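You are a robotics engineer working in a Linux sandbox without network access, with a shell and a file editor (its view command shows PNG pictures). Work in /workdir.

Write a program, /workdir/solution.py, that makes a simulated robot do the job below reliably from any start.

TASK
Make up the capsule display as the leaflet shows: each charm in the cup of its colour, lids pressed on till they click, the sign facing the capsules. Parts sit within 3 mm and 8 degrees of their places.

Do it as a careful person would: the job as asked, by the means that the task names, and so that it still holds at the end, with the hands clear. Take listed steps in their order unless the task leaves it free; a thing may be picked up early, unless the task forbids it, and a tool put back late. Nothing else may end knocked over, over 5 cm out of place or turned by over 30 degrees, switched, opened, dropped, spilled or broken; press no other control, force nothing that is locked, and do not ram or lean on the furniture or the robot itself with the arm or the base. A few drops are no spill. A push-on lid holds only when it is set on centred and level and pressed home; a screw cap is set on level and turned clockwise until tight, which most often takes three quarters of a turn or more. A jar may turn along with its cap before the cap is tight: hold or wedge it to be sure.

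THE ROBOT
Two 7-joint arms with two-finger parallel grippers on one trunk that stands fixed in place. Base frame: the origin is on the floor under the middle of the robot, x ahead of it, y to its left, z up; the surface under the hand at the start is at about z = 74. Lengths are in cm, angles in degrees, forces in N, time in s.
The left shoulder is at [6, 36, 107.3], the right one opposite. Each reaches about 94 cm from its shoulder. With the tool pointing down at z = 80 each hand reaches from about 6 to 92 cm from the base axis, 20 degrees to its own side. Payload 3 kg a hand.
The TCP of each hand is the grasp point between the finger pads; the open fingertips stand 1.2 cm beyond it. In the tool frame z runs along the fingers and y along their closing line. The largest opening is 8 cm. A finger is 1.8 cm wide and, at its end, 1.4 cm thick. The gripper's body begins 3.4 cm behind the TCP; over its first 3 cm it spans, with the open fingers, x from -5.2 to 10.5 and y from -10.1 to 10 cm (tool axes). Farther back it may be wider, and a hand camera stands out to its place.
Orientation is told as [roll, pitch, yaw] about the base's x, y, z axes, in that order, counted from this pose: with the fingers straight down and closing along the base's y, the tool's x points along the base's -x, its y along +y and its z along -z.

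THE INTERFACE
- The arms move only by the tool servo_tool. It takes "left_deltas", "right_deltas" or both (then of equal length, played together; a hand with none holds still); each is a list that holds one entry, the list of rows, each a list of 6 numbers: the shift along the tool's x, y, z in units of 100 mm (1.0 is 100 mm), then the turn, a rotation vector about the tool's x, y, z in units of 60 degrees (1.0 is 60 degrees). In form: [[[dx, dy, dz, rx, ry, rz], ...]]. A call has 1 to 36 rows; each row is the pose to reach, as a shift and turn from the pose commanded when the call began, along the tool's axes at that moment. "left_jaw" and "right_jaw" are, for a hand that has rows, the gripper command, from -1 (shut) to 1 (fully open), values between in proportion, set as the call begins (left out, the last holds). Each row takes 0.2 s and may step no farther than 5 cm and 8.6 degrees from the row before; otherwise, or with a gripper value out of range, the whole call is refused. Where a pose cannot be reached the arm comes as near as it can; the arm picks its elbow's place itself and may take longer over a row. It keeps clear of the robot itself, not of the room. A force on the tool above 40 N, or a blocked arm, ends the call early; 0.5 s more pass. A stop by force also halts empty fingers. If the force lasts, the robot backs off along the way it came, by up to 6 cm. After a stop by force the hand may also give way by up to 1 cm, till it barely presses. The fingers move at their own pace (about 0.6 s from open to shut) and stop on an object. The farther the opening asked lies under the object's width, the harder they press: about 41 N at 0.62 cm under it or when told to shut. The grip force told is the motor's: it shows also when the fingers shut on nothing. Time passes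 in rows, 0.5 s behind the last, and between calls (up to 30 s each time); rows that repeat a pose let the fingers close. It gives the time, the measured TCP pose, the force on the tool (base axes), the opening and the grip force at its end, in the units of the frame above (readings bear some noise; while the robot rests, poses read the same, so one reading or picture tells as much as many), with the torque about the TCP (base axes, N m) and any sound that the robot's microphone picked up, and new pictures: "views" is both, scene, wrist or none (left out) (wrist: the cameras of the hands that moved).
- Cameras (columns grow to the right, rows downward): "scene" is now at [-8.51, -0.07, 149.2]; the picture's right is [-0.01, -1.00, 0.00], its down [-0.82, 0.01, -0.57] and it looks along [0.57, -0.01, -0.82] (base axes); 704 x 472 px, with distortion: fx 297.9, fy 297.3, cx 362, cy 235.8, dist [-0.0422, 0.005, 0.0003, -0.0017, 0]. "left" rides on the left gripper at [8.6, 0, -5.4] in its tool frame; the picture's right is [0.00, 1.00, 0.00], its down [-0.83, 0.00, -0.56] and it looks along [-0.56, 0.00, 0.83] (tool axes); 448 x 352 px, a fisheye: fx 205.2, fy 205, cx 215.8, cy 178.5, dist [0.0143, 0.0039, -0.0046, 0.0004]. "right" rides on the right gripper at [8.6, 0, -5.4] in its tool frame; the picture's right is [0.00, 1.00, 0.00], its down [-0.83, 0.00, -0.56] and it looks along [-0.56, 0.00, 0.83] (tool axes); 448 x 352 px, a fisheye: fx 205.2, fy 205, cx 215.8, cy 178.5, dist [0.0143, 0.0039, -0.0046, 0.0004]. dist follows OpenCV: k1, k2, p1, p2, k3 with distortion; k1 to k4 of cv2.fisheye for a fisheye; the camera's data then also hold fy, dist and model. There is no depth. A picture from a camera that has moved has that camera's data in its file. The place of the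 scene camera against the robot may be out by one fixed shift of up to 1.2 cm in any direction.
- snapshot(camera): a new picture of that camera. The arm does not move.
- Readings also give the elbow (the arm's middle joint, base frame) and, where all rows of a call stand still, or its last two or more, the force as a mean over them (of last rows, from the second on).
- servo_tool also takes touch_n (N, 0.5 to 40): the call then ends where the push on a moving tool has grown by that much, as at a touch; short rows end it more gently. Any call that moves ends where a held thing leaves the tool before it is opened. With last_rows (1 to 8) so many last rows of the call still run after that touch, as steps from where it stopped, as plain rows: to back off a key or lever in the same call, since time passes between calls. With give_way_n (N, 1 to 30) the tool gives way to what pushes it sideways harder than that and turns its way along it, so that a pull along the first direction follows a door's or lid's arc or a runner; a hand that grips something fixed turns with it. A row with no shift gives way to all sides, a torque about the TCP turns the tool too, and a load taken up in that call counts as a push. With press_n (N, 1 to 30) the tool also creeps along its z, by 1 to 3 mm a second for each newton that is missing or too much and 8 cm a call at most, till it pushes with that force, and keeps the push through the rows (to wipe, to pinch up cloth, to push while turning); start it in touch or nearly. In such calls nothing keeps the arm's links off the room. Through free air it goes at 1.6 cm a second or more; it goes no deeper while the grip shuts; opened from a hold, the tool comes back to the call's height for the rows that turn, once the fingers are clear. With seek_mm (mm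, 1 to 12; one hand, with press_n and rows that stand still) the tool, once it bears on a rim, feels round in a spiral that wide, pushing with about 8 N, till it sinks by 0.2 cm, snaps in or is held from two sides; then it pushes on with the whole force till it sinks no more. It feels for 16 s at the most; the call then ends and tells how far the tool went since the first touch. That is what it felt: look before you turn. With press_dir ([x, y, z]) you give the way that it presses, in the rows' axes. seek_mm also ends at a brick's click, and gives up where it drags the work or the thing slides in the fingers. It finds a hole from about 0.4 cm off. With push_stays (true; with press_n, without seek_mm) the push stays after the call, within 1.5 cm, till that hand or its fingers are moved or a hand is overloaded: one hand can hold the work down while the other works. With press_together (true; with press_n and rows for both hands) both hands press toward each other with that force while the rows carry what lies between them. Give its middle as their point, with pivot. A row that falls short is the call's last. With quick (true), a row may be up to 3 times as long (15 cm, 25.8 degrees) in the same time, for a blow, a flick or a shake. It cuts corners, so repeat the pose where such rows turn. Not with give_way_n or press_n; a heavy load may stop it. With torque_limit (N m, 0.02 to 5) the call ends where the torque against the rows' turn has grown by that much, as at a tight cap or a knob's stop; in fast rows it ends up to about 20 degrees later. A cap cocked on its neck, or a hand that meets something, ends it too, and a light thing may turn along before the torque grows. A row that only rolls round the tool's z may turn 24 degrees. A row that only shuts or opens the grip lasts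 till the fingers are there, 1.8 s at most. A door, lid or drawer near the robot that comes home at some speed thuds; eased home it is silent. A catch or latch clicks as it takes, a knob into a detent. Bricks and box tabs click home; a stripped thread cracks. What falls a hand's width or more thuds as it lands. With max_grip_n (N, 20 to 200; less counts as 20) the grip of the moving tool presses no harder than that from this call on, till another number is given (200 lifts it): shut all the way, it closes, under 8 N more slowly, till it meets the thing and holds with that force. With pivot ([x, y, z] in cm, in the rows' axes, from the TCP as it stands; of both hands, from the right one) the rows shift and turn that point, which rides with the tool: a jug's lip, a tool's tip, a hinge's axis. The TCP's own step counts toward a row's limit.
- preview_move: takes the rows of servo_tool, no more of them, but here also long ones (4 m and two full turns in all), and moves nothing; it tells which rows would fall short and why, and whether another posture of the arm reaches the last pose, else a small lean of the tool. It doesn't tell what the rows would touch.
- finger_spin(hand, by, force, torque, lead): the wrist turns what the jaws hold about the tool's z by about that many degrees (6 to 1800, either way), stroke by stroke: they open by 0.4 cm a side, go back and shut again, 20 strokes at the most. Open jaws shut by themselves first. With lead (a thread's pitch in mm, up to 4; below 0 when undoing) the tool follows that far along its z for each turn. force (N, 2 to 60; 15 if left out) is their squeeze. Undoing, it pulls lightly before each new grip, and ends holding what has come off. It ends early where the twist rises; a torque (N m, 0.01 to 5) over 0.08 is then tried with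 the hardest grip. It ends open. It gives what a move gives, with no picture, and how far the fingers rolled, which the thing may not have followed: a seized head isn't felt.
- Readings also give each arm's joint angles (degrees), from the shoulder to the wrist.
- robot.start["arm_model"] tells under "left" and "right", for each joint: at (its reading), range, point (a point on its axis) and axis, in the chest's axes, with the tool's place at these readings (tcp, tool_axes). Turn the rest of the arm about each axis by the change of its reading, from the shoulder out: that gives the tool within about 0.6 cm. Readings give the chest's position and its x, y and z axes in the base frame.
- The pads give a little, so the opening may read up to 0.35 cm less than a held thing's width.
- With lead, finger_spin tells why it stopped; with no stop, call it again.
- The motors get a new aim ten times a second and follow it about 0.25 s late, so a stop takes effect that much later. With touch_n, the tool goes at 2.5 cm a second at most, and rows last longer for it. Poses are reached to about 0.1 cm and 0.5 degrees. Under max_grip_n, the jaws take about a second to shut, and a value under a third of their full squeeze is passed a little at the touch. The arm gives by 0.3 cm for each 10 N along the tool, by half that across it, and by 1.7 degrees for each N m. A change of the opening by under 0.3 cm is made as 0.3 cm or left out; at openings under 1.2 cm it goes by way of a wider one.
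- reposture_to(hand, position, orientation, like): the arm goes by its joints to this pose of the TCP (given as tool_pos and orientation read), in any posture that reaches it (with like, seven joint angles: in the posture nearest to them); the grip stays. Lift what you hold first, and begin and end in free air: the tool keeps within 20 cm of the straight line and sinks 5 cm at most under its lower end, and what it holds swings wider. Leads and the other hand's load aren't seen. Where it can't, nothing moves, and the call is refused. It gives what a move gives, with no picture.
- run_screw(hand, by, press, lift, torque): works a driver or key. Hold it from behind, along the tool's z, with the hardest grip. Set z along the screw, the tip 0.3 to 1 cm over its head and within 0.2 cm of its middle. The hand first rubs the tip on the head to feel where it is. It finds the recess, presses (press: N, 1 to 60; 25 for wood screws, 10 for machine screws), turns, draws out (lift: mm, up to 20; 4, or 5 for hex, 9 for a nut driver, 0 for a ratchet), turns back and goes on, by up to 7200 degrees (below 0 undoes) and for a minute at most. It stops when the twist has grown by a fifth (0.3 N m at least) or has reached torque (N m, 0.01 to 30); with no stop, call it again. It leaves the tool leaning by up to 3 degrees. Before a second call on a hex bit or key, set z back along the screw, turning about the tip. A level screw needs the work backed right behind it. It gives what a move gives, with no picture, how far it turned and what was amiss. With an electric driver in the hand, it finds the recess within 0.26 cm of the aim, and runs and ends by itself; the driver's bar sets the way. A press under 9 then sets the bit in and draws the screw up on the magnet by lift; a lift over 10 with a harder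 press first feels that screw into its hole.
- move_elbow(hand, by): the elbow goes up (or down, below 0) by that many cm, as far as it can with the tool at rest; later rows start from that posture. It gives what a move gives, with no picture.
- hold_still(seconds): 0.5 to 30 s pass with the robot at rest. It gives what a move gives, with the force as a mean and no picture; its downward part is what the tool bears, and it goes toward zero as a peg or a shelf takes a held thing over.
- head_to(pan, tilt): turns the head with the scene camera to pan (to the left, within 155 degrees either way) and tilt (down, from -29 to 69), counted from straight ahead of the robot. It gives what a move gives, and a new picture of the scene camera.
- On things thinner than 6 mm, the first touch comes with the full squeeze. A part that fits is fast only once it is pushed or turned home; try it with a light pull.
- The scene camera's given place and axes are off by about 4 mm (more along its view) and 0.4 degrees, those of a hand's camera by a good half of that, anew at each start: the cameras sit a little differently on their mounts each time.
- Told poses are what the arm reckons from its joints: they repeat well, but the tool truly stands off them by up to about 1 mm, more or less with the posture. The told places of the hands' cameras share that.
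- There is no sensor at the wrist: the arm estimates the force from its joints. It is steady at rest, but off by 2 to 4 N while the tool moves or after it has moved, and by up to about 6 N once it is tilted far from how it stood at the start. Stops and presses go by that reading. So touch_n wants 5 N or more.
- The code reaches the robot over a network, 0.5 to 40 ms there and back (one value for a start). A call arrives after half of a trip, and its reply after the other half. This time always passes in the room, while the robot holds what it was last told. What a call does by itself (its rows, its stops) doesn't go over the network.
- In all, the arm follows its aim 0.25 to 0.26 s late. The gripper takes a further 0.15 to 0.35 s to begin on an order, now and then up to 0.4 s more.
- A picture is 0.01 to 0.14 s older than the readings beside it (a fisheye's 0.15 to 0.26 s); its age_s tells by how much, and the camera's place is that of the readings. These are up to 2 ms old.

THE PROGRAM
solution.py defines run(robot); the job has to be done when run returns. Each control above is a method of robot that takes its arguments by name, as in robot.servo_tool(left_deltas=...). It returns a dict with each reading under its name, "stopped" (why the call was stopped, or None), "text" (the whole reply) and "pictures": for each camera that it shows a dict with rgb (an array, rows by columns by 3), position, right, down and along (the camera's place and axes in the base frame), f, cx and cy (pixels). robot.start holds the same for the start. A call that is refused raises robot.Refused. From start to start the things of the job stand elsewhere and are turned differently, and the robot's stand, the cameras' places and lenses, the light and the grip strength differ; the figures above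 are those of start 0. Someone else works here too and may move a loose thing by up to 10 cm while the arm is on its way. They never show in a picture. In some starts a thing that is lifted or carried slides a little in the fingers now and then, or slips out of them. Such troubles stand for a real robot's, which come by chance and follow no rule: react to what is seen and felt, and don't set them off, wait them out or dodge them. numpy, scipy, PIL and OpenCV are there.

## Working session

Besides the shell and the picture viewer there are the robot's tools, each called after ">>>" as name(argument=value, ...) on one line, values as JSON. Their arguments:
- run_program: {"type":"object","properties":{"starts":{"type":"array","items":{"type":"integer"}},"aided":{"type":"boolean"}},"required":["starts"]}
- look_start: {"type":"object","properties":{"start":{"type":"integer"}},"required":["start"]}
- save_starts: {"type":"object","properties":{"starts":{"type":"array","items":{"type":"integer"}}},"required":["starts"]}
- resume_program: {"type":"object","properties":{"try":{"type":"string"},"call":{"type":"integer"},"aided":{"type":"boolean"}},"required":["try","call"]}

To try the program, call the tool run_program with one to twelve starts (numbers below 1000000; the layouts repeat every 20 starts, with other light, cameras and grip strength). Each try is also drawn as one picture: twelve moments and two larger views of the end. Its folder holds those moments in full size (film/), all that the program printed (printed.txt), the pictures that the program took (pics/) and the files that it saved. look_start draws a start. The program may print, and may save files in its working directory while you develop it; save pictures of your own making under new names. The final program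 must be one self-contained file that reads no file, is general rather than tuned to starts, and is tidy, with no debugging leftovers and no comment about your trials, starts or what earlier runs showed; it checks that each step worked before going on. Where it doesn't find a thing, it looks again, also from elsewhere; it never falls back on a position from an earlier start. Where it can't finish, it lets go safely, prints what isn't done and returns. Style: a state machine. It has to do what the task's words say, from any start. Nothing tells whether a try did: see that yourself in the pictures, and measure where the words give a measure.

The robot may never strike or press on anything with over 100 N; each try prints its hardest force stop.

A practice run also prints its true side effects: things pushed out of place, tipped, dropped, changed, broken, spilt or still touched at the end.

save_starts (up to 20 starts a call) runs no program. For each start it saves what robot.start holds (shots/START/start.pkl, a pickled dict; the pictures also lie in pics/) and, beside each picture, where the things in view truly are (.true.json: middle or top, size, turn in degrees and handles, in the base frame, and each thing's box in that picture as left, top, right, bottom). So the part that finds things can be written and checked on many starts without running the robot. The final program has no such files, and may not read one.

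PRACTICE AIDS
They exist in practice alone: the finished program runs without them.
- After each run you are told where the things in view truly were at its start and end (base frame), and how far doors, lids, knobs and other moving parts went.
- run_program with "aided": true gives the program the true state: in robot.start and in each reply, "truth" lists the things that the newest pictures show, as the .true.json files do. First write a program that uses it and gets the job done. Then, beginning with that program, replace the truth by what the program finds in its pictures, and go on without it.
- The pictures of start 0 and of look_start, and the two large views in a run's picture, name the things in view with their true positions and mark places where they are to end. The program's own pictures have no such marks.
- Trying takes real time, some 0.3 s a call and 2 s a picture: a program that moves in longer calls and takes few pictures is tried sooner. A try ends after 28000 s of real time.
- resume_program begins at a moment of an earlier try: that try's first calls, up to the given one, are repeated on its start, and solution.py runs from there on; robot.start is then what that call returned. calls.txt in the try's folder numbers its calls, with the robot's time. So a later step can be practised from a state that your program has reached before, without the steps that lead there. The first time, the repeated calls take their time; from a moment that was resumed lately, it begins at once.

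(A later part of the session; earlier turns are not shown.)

```bash
cd /workdir; cat src/a_head.py src/b_geom.py src/c_view.py src/d1_plan.py
```

```text
"""Make up the capsule display as its leaflet shows: cups, charms, lids, sign.

Lengths are in cm and angles in degrees, in the robot's base frame unless said otherwise.
"""
import copy
import math
from collections import Counter
from dataclasses import dataclass, replace
from functools import cached_property

import cv2
import numpy as np
from scipy import ndimage, sparse
from scipy.optimize import least_squares
from scipy.sparse.csgraph import dijkstra
from scipy.spatial.transform import Rotation

# ---------------------------------------------------------------------------- the kit
TABLE_Z = 74.0
COLOURS = ("pink", "yellow", "blue", "green")   # the leaflet's order, along the block's x

# The block's x runs along the row of wells, its y from the wells to the sign's slot.
BLOCK_HALF, BLOCK_H = (14.2, 5.6), 2.5
BLOCK_Z = TABLE_Z + BLOCK_H
WELL_R, WELL_PITCH, WELL_Y, WELL_Z = 2.43, 6.8, -1.8, TABLE_Z + 1.4
SLOT_HALF, SLOT_Y, SLOT_Z = (5.11, 0.185), 3.8, WELL_Z

CUP_R, CUP_H = 2.35, 2.7
CUP_TOP = WELL_Z + CUP_H
LID_R, LID_H = 2.4, 2.6
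SEAT_Z = {"cup": WELL_Z, "charm": WELL_Z + 0.38, "lid": WELL_Z + 2.15}
SIGN_HALF, SIGN_H = (5.0, 0.15), 8.5
REST_HALF, REST_H, REST_SEAT = (4.0, 2.5), 2.2, 0.6
LEAFLET_WIDTH, LEAFLET_DEPTH, LEAFLET_H, LEAFLET_RISE = 42.0, 19.5, 26.5, 2.0
TRAY_H = 5.0
KIT_RADIUS = 56.0              # things farther from the block belong to other work
WORK_AREA = ((15.0, -62.0), (95.0, 72.0))

# ---------------------------------------------------------------------------- the robot
HANDS = ("left", "right")
TOOL_DOWN = np.diag([-1.0, 1.0, -1.0])
TIP = 1.2                      # the fingertips beyond the TCP
REACH = (23.0, 78.0)           # level distance from a shoulder that a hand pointing down works at
CRAMPED = 33.0                 # nearer to the shoulder than this the elbow has to swing out
HOME, HOME_JOINTS = (38.0, 53.0, 104.0), [-28.0, -32.0, 0.0, 154.0, 0.0, 58.0, -28.0]
FINGER = ((1.25, 0.0, 1.4), (-0.6, 0.0, 1.5), (-2.2, 1.2, 2.7), (-3.6, 1.0, 2.8))   # z, inner and outer y
FIELD = 0.45                   # cosine of the widest angle that a lens shows
BODY_SIGHT = np.array([0.38, 0.0, 1.0])   # a hand camera sees past its gripper's body on this side of a plane
LILAC = np.array([0.04, 0.14])
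MOUNT_SPREAD = np.array([0.3, 0.3, 0.3, 0.3, 0.3, 0.3])
ROOM = 2.0                     # more room than this round a hand is of no use
CRUISE_Z = 85.6                # an empty hand at this height clears every loose thing
LOOK_AHEAD = 7.6               # with the TCP this far past a thing, the hand's camera looks straight down on it
NUDGE = (0.18, 5.0)            # a charm that lies farther off its place is put right
MEETING = np.array([42.0, 0.0, 93.0])   # where one hand passes a part to the other
SAG = {"cup": 0.6, "charm": 0.2, "lid": 0.9, "sign": 0.9}   # room for a part to slide down in the fingers
CLEAR = 0.7                    # a moving hand and its load stay this far above things


# ---------------------------------------------------------------------------- geometry
def wrap(angle):
    return (angle + 180.0) % 360.0 - 180.0


def unit(vectors):
    return vectors / (np.linalg.norm(vectors, axis=-1, keepdims=True) + 1e-12)


def heading(angle):
    a = np.radians(angle)
    return np.stack([np.cos(a), np.sin(a)], -1)


def turned(xy, angle):
    """Plane points turned about the origin."""
    xy = np.asarray(xy, float)
    c, s = np.cos(np.radians(angle)), np.sin(np.radians(angle))
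    return np.stack([c * xy[..., 0] - s * xy[..., 1], s * xy[..., 0] + c * xy[..., 1]], -1)


def raised(xy, z):
    """Plane points given a height."""
    xy = np.asarray(xy, float)
    return np.concatenate([xy, np.broadcast_to(np.asarray(z, float)[..., None], xy.shape[:-1] + (1,))], -1)


def spin(vector):
    return Rotation.from_rotvec(vector, degrees=True).as_matrix()


def tool_axes(yaw, pitch=0.0):
    """The axes of a hand that points down, turned by yaw and leant about its closing line."""
    return spin([0, 0, yaw]) @ spin([0, pitch, 0]) @ TOOL_DOWN


def circle(radius, count):
    return radius * heading(np.arange(count) * 360.0 / count)


def grid(xs, ys, z):
    return np.array([(x, y, z) for x in xs for y in ys], float)


def disc(radius):
    return cv2.getStructuringElement(cv2.MORPH_ELLIPSE, (2 * round(radius) + 1,) * 2)


# ---------------------------------------------------------------------------- cameras
class View:
    """A picture together with the lens and the place of the camera that took it."""

    def __init__(self, picture, tool=None):
        self.rgb = picture["rgb"]
        self.soft = cv2.GaussianBlur(self.rgb.astype(np.float32), (0, 0), 0.7)
        self.size = np.array(self.rgb.shape[1::-1])
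        self.focal = np.array([picture["f"], picture.get("fy", picture["f"])], float)
        self.centre = np.array([picture["cx"], picture["cy"]], float)
        self.dist = np.array(picture.get("dist", np.zeros(5)), float)
        self.fisheye = picture.get("model") == "fisheye"
        self.tool = tool
        told = np.column_stack([picture["right"], picture["down"], picture["along"]])
        self.told = np.array(picture["position"], float), Rotation.from_matrix(told).as_matrix()
        self.pos, self.axes = self.told
        self.hidden = np.zeros(self.size[::-1], bool)
        if tool is not None:
            pos, axes, width = tool
            joints = [[(x, side * (width / 2 + y), z) for z, *ys in FINGER[k:k + 2] for y in ys for x in (-1.0, 1.0)]
                      for side in (1, -1) for k in range(len(FINGER) - 1)]
            self.hidden = self.without(pos + np.array(joints) @ axes.T).hidden

    def remount(self, error):
        """Apply the camera's mounting error: a shift and a turn in its own axes."""
        self.pos = self.told[0] + self.told[1] @ error[:3]
        self.axes = self.told[1] @ spin(error[3:])
        return self

    def project(self, points):
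        q = (np.asarray(points, float) - self.pos) @ self.axes
        x, y, z, k = q[..., 0], q[..., 1], q[..., 2], self.dist
        if self.fisheye:
            r = np.hypot(x, y) + 1e-9
            t = np.arctan2(r, z)
            scale = t * np.polyval([k[3], k[2], k[1], k[0], 1], np.minimum(t, 1.6) ** 2) / r
            return np.stack([x * scale, y * scale], -1) * self.focal + self.centre
        x, y = x / np.maximum(z, 1e-3), y / np.maximum(z, 1e-3)
        r2 = np.minimum(x * x + y * y, 4.0)
        scale = np.polyval([k[4], k[1], k[0], 1], r2)
        return np.stack([x * scale + 2 * k[2] * x * y + k[3] * (r2 + 2 * x * x),
                         y * scale + k[2] * (r2 + 2 * y * y) + 2 * k[3] * x * y], -1) * self.focal + self.centre

    def rays(self, pixels):
        m, k = (np.asarray(pixels, float) - self.centre) / self.focal, self.dist
        if self.fisheye:
            r = np.linalg.norm(m, axis=-1, keepdims=True) + 1e-9
            t = r
            for _ in range(5):
                t = r / np.polyval([k[3], k[2], k[1], k[0], 1], t * t)
            q = np.concatenate([m * np.sin(t) / r, np.cos(t)], -1)
        else:
            q = raised(cv2.undistortPoints(m.reshape(-1, 1, 2), np.eye(3), k).reshape(m.shape), 1.0)
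            q /= np.linalg.norm(q, axis=-1, keepdims=True)
        return q @ self.axes.T

    def on_level(self, pixels, z):
        """Where the rays through these pixels meet the level plane at z."""
        rays = self.rays(pixels)
        reach = (z - self.pos[2]) / np.minimum(rays[..., 2:], -1e-3)
        return (self.pos + rays * reach)[..., :2]

    def shows(self, points):
        """Whether the points fall into the picture, clear of the camera's own hand."""
        points = np.asarray(points, float)
        pixels, rays = self.project(points), points - self.pos
        ahead = rays @ self.axes[:, 2] / np.linalg.norm(rays, axis=-1)
        shown = np.all((pixels >= 3) & (pixels <= self.size - 4), -1) & (ahead > FIELD)
        cell = np.clip(np.rint(pixels).astype(int), 0, self.size - 1)
        shown &= ~self.hidden[cell[..., 1], cell[..., 0]]
        return shown if self.tool is None else shown & (rays @ self.tool[1] @ BODY_SIGHT > 0)

    def without(self, solids):
        """The same view with the convex solids, each given by points on it, masked out."""
        mask = np.zeros(self.size[::-1], np.uint8)
        for points in solids:
            pixels = np.clip(self.project(points), -2000, 2000)
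            cv2.fillConvexPoly(mask, cv2.convexHull(pixels.reshape(-1, 2).astype(np.int32)), 1)
        view = copy.copy(self)
        view.hidden = self.hidden | (cv2.dilate(mask, disc(3)) > 0)
        return view

    @cached_property
    def tint(self):
        """Each pixel's colour against the table's, as logarithms of red and blue over green."""
        logs = np.log(self.soft + 15.0)
        tint = logs[..., ::2] - logs[..., 1:2]
        some = cv2.blur(tint, (5, 5))[::3, ::3][logs[::3, ::3, 1] > np.log(65.0)]
        some = some[(some[:, 0] > -0.08) & (some.sum(1) > 0.09) & (np.abs(some - LILAC).max(1) < 0.15)]
        table = np.median(some, 0) if len(some) > 200 else LILAC
        for _ in range(4):
            near = some[np.linalg.norm(some - table, axis=1) < 0.04]
            table = near.mean(0) if len(near) > 200 else table
        return (tint - table).astype(np.float32)

    def mix(self, name):
        return self.soft.min(-1) if name == "pale" else cv2.transform(self.soft, np.array([MIXES[name]]))

    def sample(self, image, pixels):
        pixels = np.asarray(pixels, np.float32)
        flat = pixels.reshape(-1, pixels.shape[-2], 2)
        values = cv2.remap(image, flat, None, cv2.INTER_LINEAR, borderMode=cv2.BORDER_REPLICATE)
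        return values.reshape(pixels.shape[:-1] + image.shape[2:])


# ---------------------------------------------------------------------------- finding things
HUES = {"pink": (-25, 70), "yellow": (-97, -45), "blue": (110, 172), "green": (-142, -99), "teal": (178, 212)}


def coloured(tint, colour, strength):
    low, high = HUES[colour]
    hue = np.degrees(np.arctan2(tint[..., 1], tint[..., 0]))
    return ((hue - low) % 360 <= high - low) & (np.linalg.norm(tint, axis=-1) > strength)


class Plan:
    """A picture laid flat on a level plane, so that sizes and places read in centimetres."""
    CELL, SLANT = 0.25, 2.2

    def __init__(self, view, z):
        self.view, self.z = view, z
        span = self.SLANT * (view.pos[2] - z)
        self.corner, far = np.clip([view.pos[:2] - span, view.pos[:2] + span], *WORK_AREA)
        self.shape = tuple(np.maximum((far - self.corner) / self.CELL, 8).astype(int))
        self.xy = np.moveaxis(np.indices(self.shape), 0, -1) * self.CELL + self.corner
        points = raised(self.xy, z)
        pixels = view.project(points)
        self.slant = np.linalg.norm(self.xy - view.pos[:2], axis=-1) / (view.pos[2] - z)
        self.seen = view.shows(points) & (self.slant < self.SLANT)
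        self.tint = view.sample(view.tint, pixels)
        self.light = view.sample(view.rgb, pixels).max(-1).astype(np.float32)
        self.lit = self.seen & (self.light > 35)
        soft = cv2.GaussianBlur(self.tint, (0, 0), 1.0)
        self.greyness = -soft.sum(-1)
        self.table = self.lit & (np.linalg.norm(soft, axis=-1) < 0.065)
        self.white = self.lit & (self.greyness > 0.08) & (np.linalg.norm(soft, axis=-1) < 0.33)

    def having(self, colour, strength):
        return self.lit & coloured(self.tint, colour, strength)

    def layer(self, mix):
        return self.view.sample(self.view.mix(mix), self.view.project(raised(self.xy, self.z)))

    def of_part(self, colour):
        """The cells that have a part's colour. Wood has the hue of yellow, but is paler, or else dark."""
        if colour != "yellow":
            return ndimage.binary_fill_holes(self.having(colour, 0.4))
        wood = self.having(colour, 0.36) & ~self.having(colour, 0.85)
        level = np.median(self.layer(colour)[wood]) if wood.any() else 0.0
        return ndimage.binary_fill_holes(self.having(colour, 0.85) & (self.layer(colour) > 1.1 * level))

    def at(self, layer, xy):
        cell = np.rint((xy - self.corner) / self.CELL).astype(int)
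        cell = np.clip(cell, 0, np.array(self.shape) - 1)
        return layer[cell[..., 0], cell[..., 1]]

    def cast(self, corners):
        """The cells hidden behind the convex solid with these corners."""
        eye, mask = self.view.pos, np.zeros(self.shape, np.uint8)
        xy = eye[:2] + (corners[:, :2] - eye[:2]) * (eye[2] - self.z) / np.maximum(eye[2] - corners[:, 2:], 1.0)
        cv2.fillConvexPoly(mask, cv2.convexHull(np.rint((xy - self.corner) / self.CELL)[:, ::-1].astype(np.int32)), 1)
        return mask > 0

    def blobs(self, mask, least):
        """The connected patches of a mask that cover at least this area."""
        count, labels, stats, _ = cv2.connectedComponentsWithStats(mask.astype(np.uint8))
        return [labels == k for k in range(1, count) if stats[k, cv2.CC_STAT_AREA] * self.CELL ** 2 >= least]

    def area(self, blob):
        return blob.sum() * self.CELL ** 2

    def grown(self, blob, by):
        return cv2.dilate(blob.astype(np.uint8), disc(by / self.CELL)) > 0

    def opened(self, mask, by):
        return cv2.morphologyEx(mask.astype(np.uint8), cv2.MORPH_OPEN, disc(by / self.CELL)) > 0

    def on_table(self, blob):
        """The share of a patch's surroundings that is bare table."""
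        around = self.grown(blob, 2.0) & ~self.grown(blob, 0.8) & self.seen
        return self.table[around].mean() if around.any() else 0.0

    def whole(self, blob):
        return self.seen[self.grown(blob, 0.3)].all()

    def box(self, blob):
        """The middle, the long and the short side, and the yaw of the rectangle round a patch."""
        middle, sides, yaw = cv2.minAreaRect(self.xy[blob].astype(np.float32))
        return np.array(middle), max(sides), min(sides), yaw if sides[0] >= sides[1] else yaw + 90.0


def spot_block(view):
    """The block's rough place and the line it lies along."""
    plan = Plan(view, BLOCK_Z - 0.6)
    wood = ndimage.binary_fill_holes(plan.having("yellow", 0.36))
    for blob in plan.blobs(plan.opened(wood, 4.0), 220):
        middle, length, width, yaw = plan.box(blob)
        if 26.5 < length < 33 and 9.5 < width < 16:
            return middle, yaw
    return None


def spot_leaflets(view, block_xy):
    """The leaflets behind the block, by the straight lines where their white faces meet the table."""
    plan = Plan(view, TABLE_Z)
    white, table = (cv2.GaussianBlur(m.astype(np.float32), (0, 0), 1.5) for m in (plan.white, plan.table))
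    places = block_xy + grid(np.arange(5, 30, 0.4), np.arange(-25, 75, 0.8), 0)[:, :2]
    face, beside, yaws = np.linspace(-20, 20, 15), np.array([-24.0, -22.5, 22.5, 24.0]), np.arange(-106, -73, 2)

    def mean(layer, yaw, xs, y):
        return plan.at(layer, places[:, None] + turned(np.c_[xs, np.full(len(xs), y)], yaw)).mean(1)

    score = np.array([mean(white - table, yaw, face, 0.6) + mean(0.3 * table - white, yaw, face, -0.8)
                      + 0.3 * mean(table, yaw, beside, 0.6) for yaw in yaws])
    leaflets = []
    while score.max() > 0.55:
        k, n = np.unravel_index(score.argmax(), score.shape)
        leaflets.append(Prism(places[n] + turned((0, LEAFLET_DEPTH / 2), yaws[k]), TABLE_Z + LEAFLET_H, yaws[k],
                              (LEAFLET_WIDTH / 2 + 1.0, LEAFLET_DEPTH / 2), rise=LEAFLET_RISE))
        score[:, np.abs(places[:, 1] - places[n, 1]) < LEAFLET_WIDTH] = 0
    return leaflets


def spot_trays(view):
    """Pale trays of other work that stand on the table."""
    plan, trays = Plan(view, TABLE_Z + 0.9), []
    for blob in plan.blobs(plan.opened(plan.white, 0.5), 100):
        middle, length, width, yaw = plan.box(blob)
        if length < 26 and plan.on_table(ndimage.binary_fill_holes(blob)) > 0.3:
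            trays.append(Prism(middle, TABLE_Z + TRAY_H, yaw, (length / 2 + 0.4, width / 2 + 0.4)))
    return trays


def spot_sign(view, fixtures):
    """The sign's rough place and line: the upright card whose outline best covers a teal patch."""
    plan = Plan(view, TABLE_Z + 5.5)
    teal = plan.having("teal", 0.3) & ~covered(plan, [p for p in fixtures if p.rise])
    patches = [b & teal for b in plan.blobs(plan.grown(teal, 0.8), 15)]
    patches = [b for b in patches if plan.area(b) > 5 and plan.on_table(plan.grown(b, 0.8)) > 0.25]
    if not patches:
        return None
    patch = max(patches, key=plan.area)
    if view.tool is not None and not plan.whole(plan.grown(patch, 0.8)):
        return None
    face = np.zeros(plan.shape, np.uint8)
    cv2.fillConvexPoly(face, cv2.convexHull(np.argwhere(patch)[:, ::-1].astype(np.int32)), 1)
    best = 0.0, None
    for yaw in range(-180, 0, 4):
        xy = plan.xy[face > 0].mean(0)
        for _ in range(3):
            card = plan.cast(raised(xy + turned([(-5, 0), (5, 0)] * 2, yaw), TABLE_Z + np.repeat([1.6, 9.1], 2)))
            xy = xy + 0.9 * (plan.xy[face > 0].mean(0) - plan.xy[card].mean(0)) if card.any() else xy
        overlap = (card & (face > 0)).sum() / (card | (face > 0)).sum()
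        if overlap > best[0]:
            best = overlap, Part("sign", "teal", xy, yaw)
    return best[1] if best[0] > 0.55 else None


def spot_parts(plan, fixtures):
    """Rough places of the cups, charms and lids that lie on the table apart from the fixtures."""
    parts, free = [], plan.lit & ~covered(plan, fixtures)
    for colour in COLOURS:
        for blob in plan.blobs(plan.having(colour, 0.24) & free, 1.0):
            blob = ndimage.binary_fill_holes(blob)
            size = plan.area(blob) / (1 + 0.65 * plan.slant[blob].mean())
            if 1.0 < size < 34 and plan.box(blob)[2] > 1.0 and plan.on_table(blob) > 0.35 and plan.whole(blob):
                parts.append(Part("cup" if size > 9.5 else "charm", colour, plan.xy[blob].mean(0)))
    return parts + spot_lids(plan, free)


def spot_lids(plan, free):
    """Clear lids show as discs a little greyer and no darker than the table round them."""
    faint = free & (plan.greyness > 0.035) & (np.linalg.norm(plan.tint, axis=-1) < 0.3)
    cells = cv2.erode(faint.astype(np.uint8), disc(1.1 / plan.CELL)) > 0
    cells &= plan.grown(plan.table, 3.0)
    xy = plan.xy[cells][:, None]
    inside, ring = xy + np.vstack([circle(0.8, 6), circle(1.8, 12)]), xy + circle(3.4, 24)
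    around = np.percentile(np.abs(plan.at(plan.greyness, ring)), 55, axis=1) if len(xy) else np.zeros(0)
    within = np.sort(plan.at(plan.greyness, inside), 1)[:, :9].mean(1)
    light = np.median(plan.at(plan.light, inside), 1) / np.median(plan.at(plan.light, ring) + 1, 1)
    score = (within - around) * (around < 0.04) * (light > 0.8) * (light < 1.25) * plan.at(plan.seen, inside).all(1)
    lids = []
    while len(score) and score.max() > 0.038:
        best = xy[score.argmax(), 0]
        near = np.linalg.norm(xy[:, 0] - best, axis=1)
        good = (near < 2.0) & (score > 0.6 * score.max())
        place = xy[good, 0].mean(0)
        if plan.at(plan.table, place + circle(4.2, 24)).mean() > 0.3:
            lids.append(Part("lid", None, place))
        score[near < 4.2] = 0
    return lids


def spot_stray(view, block, contents, kind, colour):
    """A fallen part that has come to lie on the block: a pale or a coloured patch on its top."""
    plan = Plan(view, BLOCK_Z + 1.1)
    top = plan.cast(raised(block.corners(-0.5)[:4, :2], BLOCK_Z)) & plan.lit
    wood = top & ~covered(plan, contents)
    if plan.area(wood) < 40.0:
        return None
    if kind == "lid":
        paleness = plan.layer("pale") / (plan.light + 1.0)
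        patch = top & (paleness > np.median(paleness[wood]) + 0.17) & ~covered(plan, [p for p in contents if p.top > CUP_TOP + 1.0])
    else:
        patch = wood & plan.of_part(colour)
    blobs = plan.blobs(plan.opened(patch, 0.4), 1.5 if kind == "charm" else 6.0)
    if not blobs:
        return None
    return Part(kind, colour, plan.xy[max(blobs, key=plan.area)].mean(0), z=BLOCK_Z + 0.8 * (kind == "lid"), doubt=0.5)


def covered(plan, prisms):
    """The cells of a plan where the picture shows one of these prisms instead."""
    return np.any([plan.cast(p.corners(0.4)) for p in prisms] + [np.zeros(plan.shape, bool)], 0)
```

```bash
cd /workdir; cat src/d2_fit.py src/d3_shapes.py src/e_room.py
```

```text
# ---------------------------------------------------------------------------- measuring things
# Mixes of red, green and blue that are high on a thing and low beside it.
MIXES = {"pink": (1.0, -1.0, 0.0), "yellow": (0.7, 0.3, -0.9), "blue": (-1.0, 0.1, 0.8), "green": (-0.4, 1.0, -0.6),
         "teal": (-1.0, 0.7, 0.3), "clear": (-1.2, 3.0, -1.6), "dark": (-0.4, -0.4, -0.2), "bright": (0.4, 0.4, 0.2)}


class Solid:
    """A thing's shape as a stack of rings, and lines marked on it, in its own axes."""

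    def __init__(self, rings, colour, marks=()):
        rings = np.array([0 * rings[0] + rings[0].mean(0), *rings, 0 * rings[-1] + rings[-1].mean(0)])
        self.rings, self.colour = rings, colour
        self.along = np.roll(rings, -1, 1) - rings
        self.middles = rings + self.along / 2
        self.normals = unit(np.cross(self.along[:-1] + self.along[1:], np.diff(self.middles, axis=0)))
        self.marks = [(line + (np.roll(line, -1, 0) - line) / 2, np.roll(line, -1, 0) - line, mix) for line, mix in marks]

    def edges(self, eye):
        """The lines seen from the eye: their points, directions, outward sides and colour mix."""
        lines = [(points, along, np.cross(along, (0, 0, 1.0)), mix) for points, along, mix in self.marks]
        if self.colour:
            facing = np.sum(self.normals * (eye - self.middles[:-1]), -1) > 0
            rim = facing[:-1] != facing[1:]
            outward = self.normals[:-1] + self.normals[1:]
            lines.append((self.middles[1:-1][rim], self.along[1:-1][rim], outward[rim], self.colour))
        return lines


def stacked(outline, profile):
    return [raised(np.asarray(outline) * scale, z) for scale, z in profile]


def polygon(corners, spacing):
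    """Evenly spaced points round a polygon."""
    corners = np.asarray(corners, float)
    return np.vstack([np.linspace(a, b, max(1, round(np.linalg.norm(b - a) / spacing)), endpoint=False)
                      for a, b in zip(corners, np.roll(corners, -1, 0))])


def rectangle(half, spacing):
    return polygon(np.array(half) * [(1, -1), (1, 1), (-1, 1), (-1, -1)], spacing)


def well_place(colour):
    return np.array([(COLOURS.index(colour) - 1.5) * WELL_PITCH, WELL_Y])


def block_solid(empty_wells=COLOURS, slot=True):
    marks = [(raised(well_place(colour) + circle(WELL_R, 40), BLOCK_H), "dark") for colour in empty_wells]
    marks += [(raised(rectangle(SLOT_HALF, 0.3) + (0, SLOT_Y), BLOCK_H), "dark")] * slot
    return Solid(stacked(rectangle(BLOCK_HALF, 0.5), [(1, 0), (1, BLOCK_H)]), "yellow", marks)


def placed(points, pose):
    """Points of a thing in the base frame; a pose is x, y, z, roll, pitch and yaw."""
    return points @ attitude(pose).T + pose[:3]


def attitude(pose):
    return Rotation.from_euler("xyz", pose[3:], degrees=True).as_matrix()


def standing(xy, z, yaw=0.0):
    return np.array([xy[0], xy[1], z, 0.0, 0.0, yaw])


def trace(view, solid, pose, reach):
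    """Search across each line of the solid for its edge in the picture."""
    found, steps = [], np.arange(-reach - 1.0, reach + 1.01, 0.5)
    eye = (view.pos - pose[:3]) @ attitude(pose)
    for points, along, outward, mix in solid.edges(eye):
        pixels = view.project(placed(points, pose))
        across = unit(view.project(placed(points + 0.01 * along, pose)) - pixels)[:, ::-1] * (1, -1)
        across *= np.sign(np.sum(across * (view.project(placed(points + 0.01 * outward, pose)) - pixels), 1))[:, None]
        shown = view.shows(placed(points, pose))
        if not shown.any():
            continue
        points, pixels, across = points[shown], pixels[shown], across[shown]
        levels = view.sample(view.mix(mix), pixels[:, None] + steps[:, None] * across[:, None])
        fall = -ndimage.gaussian_filter1d(levels, max(1.4, reach / 3), axis=1, order=1, mode="nearest")
        rows = np.arange(len(points))
        peak = 2 + np.argmax(fall[:, 2:-2] * (1 - 0.4 * (steps[2:-2] / reach) ** 2), 1)
        before, top, after = fall[rows, peak - 1], fall[rows, peak], fall[rows, peak + 1]
        offset = steps[peak] + 0.5 * np.clip((after - before) / np.maximum(4 * top - 2 * before - 2 * after, 1e-6), -1, 1)
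        weight = np.clip(top / max(np.percentile(top, 75), 1.0), 0.0, 1.0)
        found.append(np.c_[points, across, np.sum(pixels * across, 1) + offset, weight, top])
    return np.vstack(found) if found else np.zeros((0, 8))


def fit(views, solid, pose, free=(0, 1), reaches=(12, 6, 3, 2), mount=None, damping=0.0):
    """Move a pose, and the camera's mount if given, till the solid's lines lie on the pictures' edges.

    Damping keeps a shift that the lines hardly bear on from drifting.
    Gives the pose and the share of the lines that then lie on a clear edge.
    """
    pose, free = np.array(pose, float), list(free)

    def misses(values):
        pose[free] = values[:len(free)]
        if mount is not None:
            mount[:] = values[len(free):]
            for view in views:
                view.remount(mount)
        return np.concatenate([np.sum(view.project(placed(e[:, :3], pose)) * e[:, 3:5], 1) - e[:, 5]
                               for view, e in zip(views, edges)])

    def costs(values, scale):
        miss = misses(values) / scale
        pulls = [] if mount is None else 0.5 * values[len(free):] / MOUNT_SPREAD
        return np.r_[np.sign(miss) * np.sqrt(np.log1p(miss ** 2) * found[:, 6]), pulls, damping * (values - start)[:2] / reach]

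    for reach in reaches:
        edges = [trace(view, solid, pose, reach) for view in views]
        found = np.vstack(edges)
        if len(found) < 12:
            return pose, 0.0
        start = pose[free] if mount is None else np.r_[pose[free], mount]
        miss = misses(least_squares(costs, start, args=(max(0.6, reach / 4),), x_scale="jac", max_nfev=12, ftol=1e-4).x)
    return pose, float(np.mean((np.abs(miss) < 0.9) & (found[:, 7] > 0.8)))


def best_pose(view, solid, pose, yaws, span, gap=0.12):
    """Of these yaws, and the places within span of the pose, the one where the solid's lines stand out most."""
    shifts = grid(*[np.linspace(-span, span, 2 * round(span / gap) + 1)] * 2, 0.0)
    best = -np.inf, pose
    for yaw in yaws:
        trial, score = np.r_[pose[:5], yaw], 0.0
        for points, _, outward, mix in solid.edges((view.pos - pose[:3]) @ attitude(trial)):
            step = gap * unit(outward * (1, 1, 0))
            inside, outside = (view.sample(view.mix(mix), view.project(placed(p, trial) + shifts[:, None]))
                               for p in (points - step, points + step))
            score = score + np.cbrt(inside - outside).mean(1)
        if score.max() > best[0]:
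            best = score.max(), trial + np.r_[shifts[score.argmax()], 0, 0, 0]
    return best[1]


def heart_outline():
    t = -np.linspace(0, 2 * np.pi, 64, endpoint=False)
    y = 13 * np.cos(t) - 5 * np.cos(2 * t) - 2 * np.cos(3 * t) - np.cos(4 * t)
    return 0.075 * np.c_[16 * np.sin(t) ** 3, y + 1.3]


def bear_outline():
    angle = np.arange(0, 360, 6.0)
    return heading(angle) * (1.0 + 0.38 * np.exp(-((np.abs(angle - 90) - 39) / 12.0) ** 2))[:, None]


def star_outline():
    return polygon(heading(90 + 36.0 * np.arange(10)) * np.tile([1.25, 0.58], 5)[:, None], 0.12)


def dice_outline():
    return polygon(np.vstack([turned([(0.85, -0.57), (0.85, 0.57)], 90 * k) for k in range(4)]), 0.12)


BEVELLED = [(0.92, 0.0), (1.0, 0.12), (1.0, 1.18), (0.92, 1.3)]
CHARMS = {
    "pink": Solid(stacked(heart_outline(), BEVELLED), "pink"),
    "yellow": Solid(stacked(star_outline(), BEVELLED), "yellow"),
    "blue": Solid(stacked(dice_outline(), [(0.72, 0.0), (1.0, 0.28), (1.0, 1.42), (0.72, 1.7)]), "blue"),
    "green": Solid(stacked(bear_outline(), BEVELLED), "green"),
}
CUP_PROFILE = [(1.8, 0.0), (2.14, 0.4), (2.33, 1.1), (2.36, 2.1), (2.12, 2.62), (2.05, 2.7)]
CUPS = {colour: Solid(stacked(circle(1.0, 60), CUP_PROFILE), colour) for colour in COLOURS}
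LID_PROFILE = [(2.35, 0.0), (2.38, 0.7), (2.2, 1.4), (1.85, 2.1), (1.0, 2.52), (0.3, 2.6)]
LID = Solid(stacked(circle(1.0, 60), LID_PROFILE), "pale")
LID_RING = Solid(stacked(circle(1.0, 60), LID_PROFILE), None, [(raised(circle(2.33, 60), 0.6), "clear")])
SIGN = Solid([np.insert(rectangle((4.85, SIGN_H / 2), 0.25) + (0, SIGN_H / 2), 1, y, axis=1)
              for y in (SIGN_HALF[1], -SIGN_HALF[1])], "teal")
MOUTH = Solid(stacked(circle(1.0, 60), CUP_PROFILE), None, [(raised(circle(1.81, 60), CUP_H - 0.1), "dark")])
EYELETS = {"yellow": (5, 1.31), "blue": (4, 1.07)}   # charms that only their eyelet gives a front: sides, its place


def measure_charm(view, colour, xy, z):
    """A charm's pose, its y towards the eyelet, and the quality of the fit."""
    pose = best_pose(view, CHARMS[colour], standing(xy, z), np.arange(0, 360, 9.0), 0.6)
    pose, quality = fit([view], CHARMS[colour], pose, (0, 1, 5), (4, 2))
    if colour in EYELETS:
        sides, place = EYELETS[colour]
        ring = raised((0, place) + 0.21 * heading(np.arange(0, 181, 15.0)), 0.7)
        poses = [pose + (0, 0, 0, 0, 0, 360.0 * k / sides) for k in range(sides)]
        gold = [-view.sample(view.tint, view.project(placed(ring, p)))[:, 1].mean() for p in poses]
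        pose = poses[np.argmax(gold)]
    return pose, quality


# ---------------------------------------------------------------------------- clearance
@dataclass
class Prism:
    """An upright obstacle: a rectangle with rounded corners; with a rise, a ramp up along its y."""
    xy: np.ndarray
    top: float
    yaw: float = 0.0
    half: tuple = (0.0, 0.0)
    radius: float = 0.0
    rise: float = 0.0

    def distance(self, xy):
        beyond = np.abs(turned(np.asarray(xy) - self.xy, -self.yaw)) - self.half
        return np.linalg.norm(np.maximum(beyond, 0), axis=-1) + np.minimum(beyond.max(-1), 0) - self.radius

    def corners(self, margin):
        half = np.array(self.half) + self.radius + margin
        xy = self.xy + turned(half * [(1, 1), (1, -1), (-1, -1), (-1, 1)], self.yaw)
        return np.vstack([raised(xy, TABLE_Z), raised(xy, self.top_at(xy, margin))])

    def height(self, xy, margin):
        return np.where(self.distance(xy) <= margin, self.top_at(xy, margin), TABLE_Z)

    def top_at(self, xy, margin):
        into = turned(xy - self.xy, -self.yaw)[..., 1] + self.half[1] + margin
        return np.minimum(self.top, TABLE_Z + self.rise * into) if self.rise else self.top


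class Relief:
    """The height of the table and of what stands on it, everything widened by a margin."""
    CELL, CORNER, SHAPE = 0.2, np.array([0.0, -90.0]), np.array([600, 900])

    def __init__(self, prisms, margin):
        self.map = np.full(self.SHAPE, TABLE_Z, np.float32)
        for prism in prisms:
            span = np.hypot(*prism.half) + prism.radius + margin + self.CELL
            (i0, j0), (i1, j1) = self._cell(prism.xy - span), self._cell(prism.xy + span)
            xy = np.moveaxis(np.mgrid[i0:i1, j0:j1], 0, -1) * self.CELL + self.CORNER
            self.map[i0:i1, j0:j1] = np.maximum(self.map[i0:i1, j0:j1], prism.height(xy, margin))

    def _cell(self, xy):
        return np.clip(np.rint((xy - self.CORNER) / self.CELL).astype(int), 0, self.SHAPE - 1)

    def at(self, xy):
        cell = self._cell(np.asarray(xy, float))
        return self.map[cell[..., 0], cell[..., 1]]

    def lowest(self, shape, xy, yaw):
        """The lowest height of the TCP at which a hand of this shape stays clear."""
        return (self.at(spread(shape, xy, yaw)) - shape[:, 2]).max(-1)


def spread(shape, xy, yaw):
    return np.asarray(xy, float)[..., None, :] + turned(shape[:, :2], np.asarray(yaw, float)[..., None])


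def hand_shape(width, pitch=0.0):
    """Points on the underside of a hand at zero yaw, from its TCP."""
    half, across = width / 2, (-0.9, 0.0, 0.9)
    finger = np.vstack([grid(across, half + np.array([0.0, 0.7, 1.4]), TIP), grid(across, [half + 1.8], -0.9),
                        grid(across, [half + 2.2], -1.5), grid((-1.1, 0.0, 1.1), [half + 2.6], -2.0)])
    body = [grid(np.linspace(-2.2, 2.2, n), np.linspace(-10.2, 10.2, 18), z) for n, z in ((5, -3.4), (2, -7.0))]
    plug = [grid((-5.2, -4.1, -3.0), (-1.8, -0.6, 0.6, 1.8), z) for z in (-4.1, -7.0)]
    camera = grid(np.linspace(3.0, 11.0, 8), (-1.8, -0.6, 0.6, 1.8), -4.4)
    wrist = [raised(circle(6.0, 16), z) for z in (-9.5, -15.0, -22.0)]
    return np.vstack([finger, finger * (1, -1, 1), *body, *plug, camera, *wrist]) @ tool_axes(0.0, pitch).T


def room_left(prisms, shape, xy, yaw, z):
    """The level distance, up to ROOM, between a hand and whatever reaches up to it."""
    points, level = spread(shape, xy, yaw), z + shape[:, 2] - 0.25
    room = np.full(points.shape[:-2], ROOM if level.min() > TABLE_Z - 0.15 else -1.0)
    for prism in prisms:
        low = level < prism.top
        if low.any() and prism.distance(xy).min() < 25.0:
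            gap = prism.distance(points[..., low, :])
            if prism.rise:
                gap = np.maximum(gap, (level[low] - prism.top_at(points[..., low, :], 0.0)) / prism.rise)
            room = np.minimum(room, gap.min(-1))
    return room
```

```bash
cd /workdir; cat src/f_arm.py src/g_bench.py
```

```text
# ---------------------------------------------------------------------------- the arms
class Setback(Exception):
    """A step did not go as planned."""


class Arm:
    """One arm: its readings, the pose it was last told to take, and moves in the base frame."""

    def __init__(self, robot, side, readings):
        self.robot, self.side, self.readings = robot, side, readings
        model = robot.start["arm_model"][side]
        chest = np.array(readings["chest position"], float)
        self.shoulder = (chest + np.array(model["point"][0]) @ np.array(readings["chest axes"]))[:2]
        self.handed = -np.sign(model["axis"][-1][2])
        self.wrist_range = np.sort(-self.handed * np.array(model["range"][-1], float))
        self.aim = self.pos, self.axes
        self.mount = np.zeros(6)
        self.sign = np.sign(self.shoulder[1])
        self.home = np.array(HOME) * (1, self.sign, 1)
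        self.heard = ""
        self.grip = None           # how the hand holds a part, while it does

    def reading(self, name):
        return self.readings[f"{self.side}_{name}"]

    @property
    def pos(self):
        return np.array(self.reading("tool_pos"), float)

    @property
    def axes(self):
        return Rotation.from_euler("xyz", self.reading("orientation"), degrees=True).as_matrix() @ TOOL_DOWN

    @property
    def width(self):
        return float(self.reading("grip_width"))

    @property
    def yaw(self):
        """The yaw aimed at, counted on past a half turn as the wrist joint has it."""
        closing = self.aim[1][:, 1]
        yaw = math.degrees(math.atan2(-closing[0], closing[1]))
        by_joint = self.bearing(self.pos[:2]) - self.handed * self.reading("joint angles")[-1]
        return float(by_joint + wrap(yaw - by_joint))

    @property
    def pitch(self):
        return math.degrees(math.asin(np.clip(self.aim[1][2, 0], -1, 1)))

    @property
    def holding(self):
        return self.grip is not None and self.width > 0.5 * self.grip.width

    @property
    def rolled(self):
        """Whether the hand points sideways."""
        return self.aim[1][2, 2] > -0.7

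    @property
    def twisted(self):
        """Whether the elbow has wandered out of the arm's upright plane."""
        joints = self.reading("joint angles")
        return max(abs(joints[2]), abs(joints[4])) > 25.0

    def bearing(self, xy):
        d = np.asarray(xy) - self.shoulder
        return np.degrees(np.arctan2(d[..., 1], d[..., 0]))

    def span(self, xy):
        return np.linalg.norm(np.asarray(xy) - self.shoulder, axis=-1)

    def at_span(self, xy, least, most):
        """The nearest places that lie within these distances of the shoulder."""
        return self.shoulder + heading(self.bearing(xy)) * np.clip(self.span(xy), least, most)[..., None]

    def reaches(self, xy, spare=0.0):
        """Whether the hand can work here without meeting the other arm at its home."""
        other = np.min([np.linalg.norm(np.asarray(xy) * (1, -1) - place, axis=-1) for place in (self.shoulder, self.home[:2])], 0)
        return (np.minimum(self.span(xy), other) >= REACH[0] + spare) & (self.span(xy) <= REACH[1] - spare)

    def strain(self, xy):
        return 0.03 * np.maximum(self.span(xy) - 62.0, 0.0) + 0.1 * np.maximum(CRAMPED - self.span(xy), 0.0)

    def turns_to(self, xy, yaw, spare=10.0):
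        twist, spare = yaw - self.bearing(xy), spare + 60.0 * (self.span(xy) < CRAMPED - 2.0)
        return (twist >= self.wrist_range[0] + spare) & (twist <= self.wrist_range[1] - spare)

    def yaws_like(self, xy, yaw):
        """The ways of the wrist to give the hand this yaw at this place."""
        return [y for y in wrap(yaw) + np.array([-360, 0, 360]) if self.reaches(xy) and self.turns_to(xy, y)]

    def facing(self, back, level=1.0):
        """The pose that points level at the other hand, this far back from where they meet."""
        return MEETING + (0.0, self.sign * back, 0.0), spin([-90.0 * self.sign * level, 0, 0]) @ tool_axes(45.0 * self.sign)

    def follow(self, poses, step=4.5, turn=8.0, hold=0, width=None, **options):
        """Go through the poses (place, axes) on straight lines; tell whether an expected touch ended the move."""
        rows, (pos, axes) = [], self.aim
        for goal, goal_axes in poses:
            shift = np.asarray(goal, float) - pos
            twist = Rotation.from_matrix(goal_axes @ axes.T).as_rotvec(degrees=True)
            count = max(1, math.ceil(max(np.linalg.norm(shift) / step, np.linalg.norm(twist) / turn) - 1e-6))
            rows += [(pos + shift * k / count, spin(twist * k / count) @ axes) for k in range(1, count + 1)]
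            pos, axes = rows[-1]
        rows += rows[-1:] * hold
        if width is not None:
            options[f"{self.side}_jaw"] = float(np.clip(width / 4.0 - 1.0, -1.0, 1.0))
        return any(self._play(rows[first:first + 36], options) for first in range(0, len(rows), 36))

    def _play(self, rows, options):
        pos, axes = self.aim
        deltas = [[*(axes.T @ (p - pos) / 10.0), *(Rotation.from_matrix(axes.T @ a).as_rotvec(degrees=True) / 60.0)]
                  for p, a in rows]
        reply = self.robot.servo_tool(**{f"{self.side}_deltas": [np.array(deltas).tolist()]}, **options)
        self._take(reply, *rows[-1])
        stopped = reply["stopped"] or ""
        if "as was asked" in stopped or "seek_mm" in options:
            return True
        if stopped or ("out of reach" in reply["text"] and np.linalg.norm(rows[-1][0] - self.pos) > 0.3):
            raise Setback(stopped or "the arm fell short")
        return False

    def _take(self, reply, pos, axes):
        """Take in a reply. Where the arm is not where it was aimed, it has been given a new aim."""
        self.readings.update(reply)
        self.heard += str(reply.get("heard", ""))
        astray = Rotation.from_matrix(axes.T @ self.axes).magnitude() > math.radians(1.2)
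        self.aim = np.where(np.abs(pos - self.pos) > 0.14, self.pos, pos), self.axes if astray else axes

    def straighten(self):
        """At home, bring the joints back to their plain posture."""
        reply = self.robot.reposture_to(hand=self.side, position=self.home.tolist(), orientation=[0.0, 0.0, 0.0],
                                        like=HOME_JOINTS)
        self._take(reply, self.home, TOOL_DOWN)

    def go(self, pos, axes=None, **options):
        return self.follow([(pos, self.aim[1] if axes is None else axes)], **options)

    def shift(self, by, **options):
        return self.go(self.aim[0] + by, **options)

    def stay(self, rows, **options):
        return self.follow([self.aim], hold=rows - 1, **options)

    def look(self):
        picture = self.robot.snapshot(camera=self.side)["pictures"][self.side]
        return View(picture, (self.pos, self.axes, self.width)).remount(self.mount)

    def way(self, corners, yaw, spacing):
        """Places and yaws at even steps along a broken line; the wrist turns evenly on the way."""
        corners = np.array([self.aim[0][:2], *corners])
        run = np.r_[0, np.cumsum(np.linalg.norm(np.diff(corners, axis=0), axis=1) + 1e-6)]
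        share = np.linspace(0, 1, 2 + int(max(run[-1] / spacing, abs(yaw - self.yaw) / 7.0)))
        xy = np.column_stack([np.interp(share * run[-1], run, corners[:, k]) for k in (0, 1)])
        xy = self.at_span(xy, min(CRAMPED, *self.span(corners[[0, -1]])), np.inf)
        twists = np.array([self.yaw, yaw]) - self.bearing(corners[[0, -1]])
        return xy, self.bearing(xy) + np.interp(share, (0, 1), twists)

    def travel(self, corners, yaw, z, relief, shape, floor, spacing, pitch=0.0, **options):
        """Rise, follow a broken line just above the relief but no lower than floor, and sink to z."""
        xy, yaws = self.way(corners, yaw, spacing)
        heights = ndimage.maximum_filter1d(np.maximum(relief.lowest(shape, xy, yaws) + CLEAR, floor), 3)
        heights = np.maximum(heights, np.minimum(np.linspace(self.aim[0][2], z, len(xy)), max(self.aim[0][2], z)))
        steps = np.arange(len(xy))
        heights = (heights - spacing * np.abs(steps[:, None] - steps)).max(1)
        pitches = np.linspace(self.pitch, pitch, len(xy))
        poses = [(raised(*place), tool_axes(*turn)) for place, turn in zip(zip(xy, heights), zip(yaws, pitches))]
        poses = poses[:1] + poses + poses[-1:] + [(raised(xy[-1], z), poses[-1][1])]
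        return self.follow(poses, step=1.45 * spacing, hold=1, **options)


# ---------------------------------------------------------------------------- what is known of the table
@dataclass(eq=False)
class Part:
    """A loose part, where it was last seen, by how much that may be out, and how it lies."""
    kind: str
    colour: str
    xy: np.ndarray
    yaw: float = 0.0
    z: float = TABLE_Z
    doubt: float = 0.0
    lie: str = "upright"        # or "inverted", "tipped" (a quarter turn over) or "askew"

    @property
    def pose(self):
        return standing(self.xy, self.z, self.yaw)

    @property
    def radius(self):
        return {"sign": SIGN_HALF[0], "charm": 1.3}.get(self.kind, LID_R)

    @property
    def height(self):
        if self.lie in ("tipped", "askew") and self.kind != "sign":
            return 2.0 * self.radius
        return {"cup": CUP_H, "lid": LID_H, "sign": SIGN_H}.get(self.kind, 1.7 if self.colour == "blue" else 1.3)

    def prism(self):
        if self.kind == "sign":
            return Prism(self.xy, self.z + SIGN_H, self.yaw, SIGN_HALF, self.doubt + 0.15)
        return Prism(self.xy, self.z + self.height, radius=self.radius + self.doubt)

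    def underside(self):
        """Points round the part's foot in its own axes, as low as they may get in the hand."""
        low = -SAG[self.kind] - 1.5 * (self.lie == "askew")
        if self.kind == "sign":
            return grid(np.linspace(-5, 5, 9), [0.0], low)
        return raised(np.vstack([circle(self.radius, 12), [(0, 0)]]), low)


class Bench:
    """The block, what is already in it, the loose parts and all that must not be touched."""

    def __init__(self):
        self.block = self.rest = self.top = None
        self.fixtures, self.loose, self.placed = [], [], set()
        self.block_lost = False

    def seat(self, kind, colour):
        """The pose in which a part is to end, z at its foot."""
        if kind == "sign":
            return standing(placed(np.array([0, SLOT_Y, 0]), self.block), SLOT_Z, self.block[5])
        return standing(placed(raised(well_place(colour), 0.0), self.block), SEAT_Z[kind], self.block[5])

    def contents(self, but=None):
        """What is in the block, apart from the capsule of one colour."""
        seats = [(kind, colour, self.seat(kind, colour)) for kind, colour in sorted(self.placed) if colour != but]
        return [Part(kind, colour, pose[:2], pose[5], pose[2]).prism() for kind, colour, pose in seats]

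    def block_prism(self):
        return Prism(self.block[:2], BLOCK_Z, self.block[5], BLOCK_HALF)

    def furniture(self):
        return self.fixtures + self.stands()

    def stands(self):
        """The block and the sign's rest, as far as they are known."""
        return ([] if self.block is None else [self.block_prism()]) + [self.rest] * (self.rest is not None)

    def prisms(self, without=None, but=None):
        return self.furniture() + self.contents(but) + [part.prism() for part in self.loose if part is not without]

    def find(self, kind, colour):
        """The loose parts that may be the one wanted, likeliest first."""
        parts = [part for part in self.loose if part.kind == kind and part.colour in (colour, None)]
        return sorted(parts, key=lambda part: part.doubt + np.linalg.norm(part.xy - self.block[:2]) / 15.0
                      + 3.0 * ~self.on_table(part.xy, 1.5))

    def on_table(self, xy, margin=4.0):
        plan, inset = self.top
        return plan.at(inset, np.asarray(xy, float)) > margin

    def note_table(self, view):
        """Take the table's extent and the things of other work from a view of the head."""
        plan = Plan(view, TABLE_Z)
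        bare = plan.opened(plan.table & (plan.light > 0.72 * np.median(plan.light[plan.table])), 0.7)
        bare |= covered(plan, self.stands())
        top = ndimage.binary_fill_holes(max(plan.blobs(plan.grown(bare, 0.5), 1.0), key=plan.area))
        self.top = plan, plan.CELL * ndimage.distance_transform_edt(top)
        self.fixtures, self.loose = spot_leaflets(view, self.block[:2]) + spot_trays(view), []
        self.note(view)

    def note_sign(self, view, doubt):
        if ("sign", "teal") in self.placed:
            return
        known = self.find("sign", "teal")
        sign = spot_sign(view, self.fixtures)
        if sign and not (known and np.linalg.norm(sign.xy - known[0].xy) < 2.5):
            sign.z, sign.doubt = TABLE_Z + REST_SEAT, doubt
            self.loose = [part for part in self.loose if part.kind != "sign"] + [sign]
            self.rest = Prism(sign.xy, TABLE_Z + REST_H, sign.yaw, REST_HALF, doubt)

    def note(self, view):
        """Bring the loose parts up to date: forget those whose place is bare, and add what shows."""
        self.note_sign(view, 0.8)
        plan = Plan(view, TABLE_Z + 1.1)
        bare = plan.table & (plan.greyness < 0.035)
        self.loose = [part for part in self.loose if part.kind == "sign"
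                      or not plan.at(bare, part.xy + np.vstack([circle(0.4, 6), circle(0.8 + part.doubt, 12)])).all()]
        signs = [part.prism() for part in self.find("sign", "teal")]
        for new in spot_parts(plan, self.furniture() + self.contents() + signs):
            new.doubt = 1.0 if view.tool is None else 0.2 + 0.5 * float(plan.at(plan.slant, new.xy))
            if np.linalg.norm(new.xy - self.block[:2]) > KIT_RADIUS:
                continue
            same = [old for old in self.loose if old.colour == new.colour and np.linalg.norm(old.xy - new.xy) < 2.8]
            if not any(old.doubt < new.doubt and np.linalg.norm(old.xy - new.xy) < 0.5 + new.doubt for old in same):
                self.loose = [old for old in self.loose if old not in same] + [new]

    def note_stray(self, view, kind, colour):
        """Look for a fallen part on the block."""
        signs = [part.prism() for part in self.find("sign", "teal")]
        stray = spot_stray(view, self.block_prism(), self.contents() + signs, kind, colour)
        if stray:
            self.take_off(stray)
            self.loose.append(stray)

    def take_off(self, part):
        """Forget a part, with whatever else was noted for it."""
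        self.loose = [other for other in self.loose if np.linalg.norm(other.xy - part.xy) > part.radius
                      and (other.kind == "sign" or other.z == TABLE_Z)]


def bare_at(view, part):
    """Whether a picture shows bare table where a part is thought to be."""
    points = raised(part.xy + np.vstack([circle(0.3, 6), circle(0.6, 8)]), part.z + min(part.height, 1.5) / 2)
    tint = view.sample(view.tint, view.project(points)).mean(0)
    DBG('bare', tint)  #DBG
    return np.linalg.norm(tint) < 0.065 and -tint.sum() < 0.035


def cup_lie(view, part):
    """An upright cup shows its mouth. On the block it may lean into a well, and counts as askew."""
    if part.z > TABLE_Z:
        return outline_lie(view, part)
    pose = fit([view], CUPS[part.colour], part.pose, (0, 1), (14, 6))[0]
    mouth, quality = fit([view], MOUTH, best_pose(view, MOUTH, pose, [0.0], 0.36), (0, 1), (3, 2))
    if quality > 0.55:
        return mouth, "upright"
    pose, quality = fit([view], CUPS[part.colour], pose + (0, 0, CUP_H, 180, 0, 0), (0, 1, 2), (6, 3, 2))
    if quality > 0.7 and abs(pose[2] - part.z - CUP_H) < 0.8:
        return standing(pose, part.z), "inverted"
    return outline_lie(view, part)


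def lid_lie(view, part):
    """A lid's size in the picture tells how high its rim is: an inverted one has it on top."""
    if part.z > TABLE_Z:
        pose, quality = fit([view], LID, part.pose, (0, 1, 2), (20, 12, 6, 3))
        return pose, "askew" if quality > 0.35 else None
    pose, quality = fit([view], LID_RING, part.pose + (0, 0, 0.8, 0, 0, 0), (0, 1, 2), (14, 6, 3, 2))
    if quality < 0.55 or not -0.8 < pose[2] - part.z < 3.2:
        return part.pose, "askew" if quality > 0.3 else None
    if pose[2] > part.z + 1.3:
        return standing(pose, part.z), "inverted"
    return fit([view], LID_RING, standing(pose, part.z), (0, 1), (3, 2))[0], "upright"


def charm_lie(view, part):
    """The bear has to show its muzzle and the dice its single pip; the others are alike on both sides."""
    pose, quality = measure_charm(view, part.colour, part.xy, part.z)
    if quality < 0.55:
        return outline_lie(view, part)
    top = CHARMS[part.colour].rings[..., 2].max()
    if part.colour == "green":
        muzzle = view.sample(view.tint, view.project(placed(np.array([(0.0, -0.45, top)]), pose)))
        return pose, "upright" if np.linalg.norm(muzzle) < 0.6 else "inverted"
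    if part.colour == "blue":
        spots = raised(np.vstack([(0, 0), turned(circle(0.6, 4), 45)]), top)
        red = view.sample(view.soft, view.project(placed(spots, pose)))[:, 0]
        pips = red > 0.7 * red.max()
        if pips[1:].any():
            return pose + (0, 0, 0, 0, 0, 90), "inverted" if pips[1:].all() and not pips[0] else "tipped"
    return pose, "upright"


def outline_lie(view, part):
    """A part that does not lie flat: the middle and the long axis of its patch of colour."""
    plan = Plan(view, part.z + part.radius)
    for blob in plan.blobs(plan.of_part(part.colour), 1.3 * part.radius ** 2):
        xy = plan.xy[blob]
        if np.linalg.norm(xy.mean(0) - part.xy) < part.radius and plan.area(blob) < 4.5 * part.radius ** 2:
            spreads, axes = np.linalg.eigh(np.cov(xy.T))
            lie = "tipped" if part.kind == "charm" and spreads[0] < 0.55 * spreads[1] else "askew"
            return standing(xy.mean(0), part.z, math.degrees(math.atan2(axes[1, 1], axes[0, 1]))), lie
    return part.pose, None


def sign_lie(view, part):
    pose, quality = fit([view], SIGN, part.pose, (0, 1, 5), (16, 8, 4, 2))
    return pose, "upright" if quality > 0.45 else None


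def examine(view, part, fallen):
    """Fit a loose part's pose in a picture and find how it lies; tell whether it is there.

    Only a part that has fallen can lie other than upright.
    """
    pose, lie = {"cup": cup_lie, "lid": lid_lie, "charm": charm_lie, "sign": sign_lie}[part.kind](view, part)
    DBG('measure', part.kind, pose, lie)  #DBG
    there = lie == "upright" or (fallen and lie is not None)
    if there:
        part.xy, part.yaw, part.doubt, part.lie = pose[:2], pose[5], 0.0, lie
        part.z = max(pose[2], min(part.z, BLOCK_Z))
    return there
```

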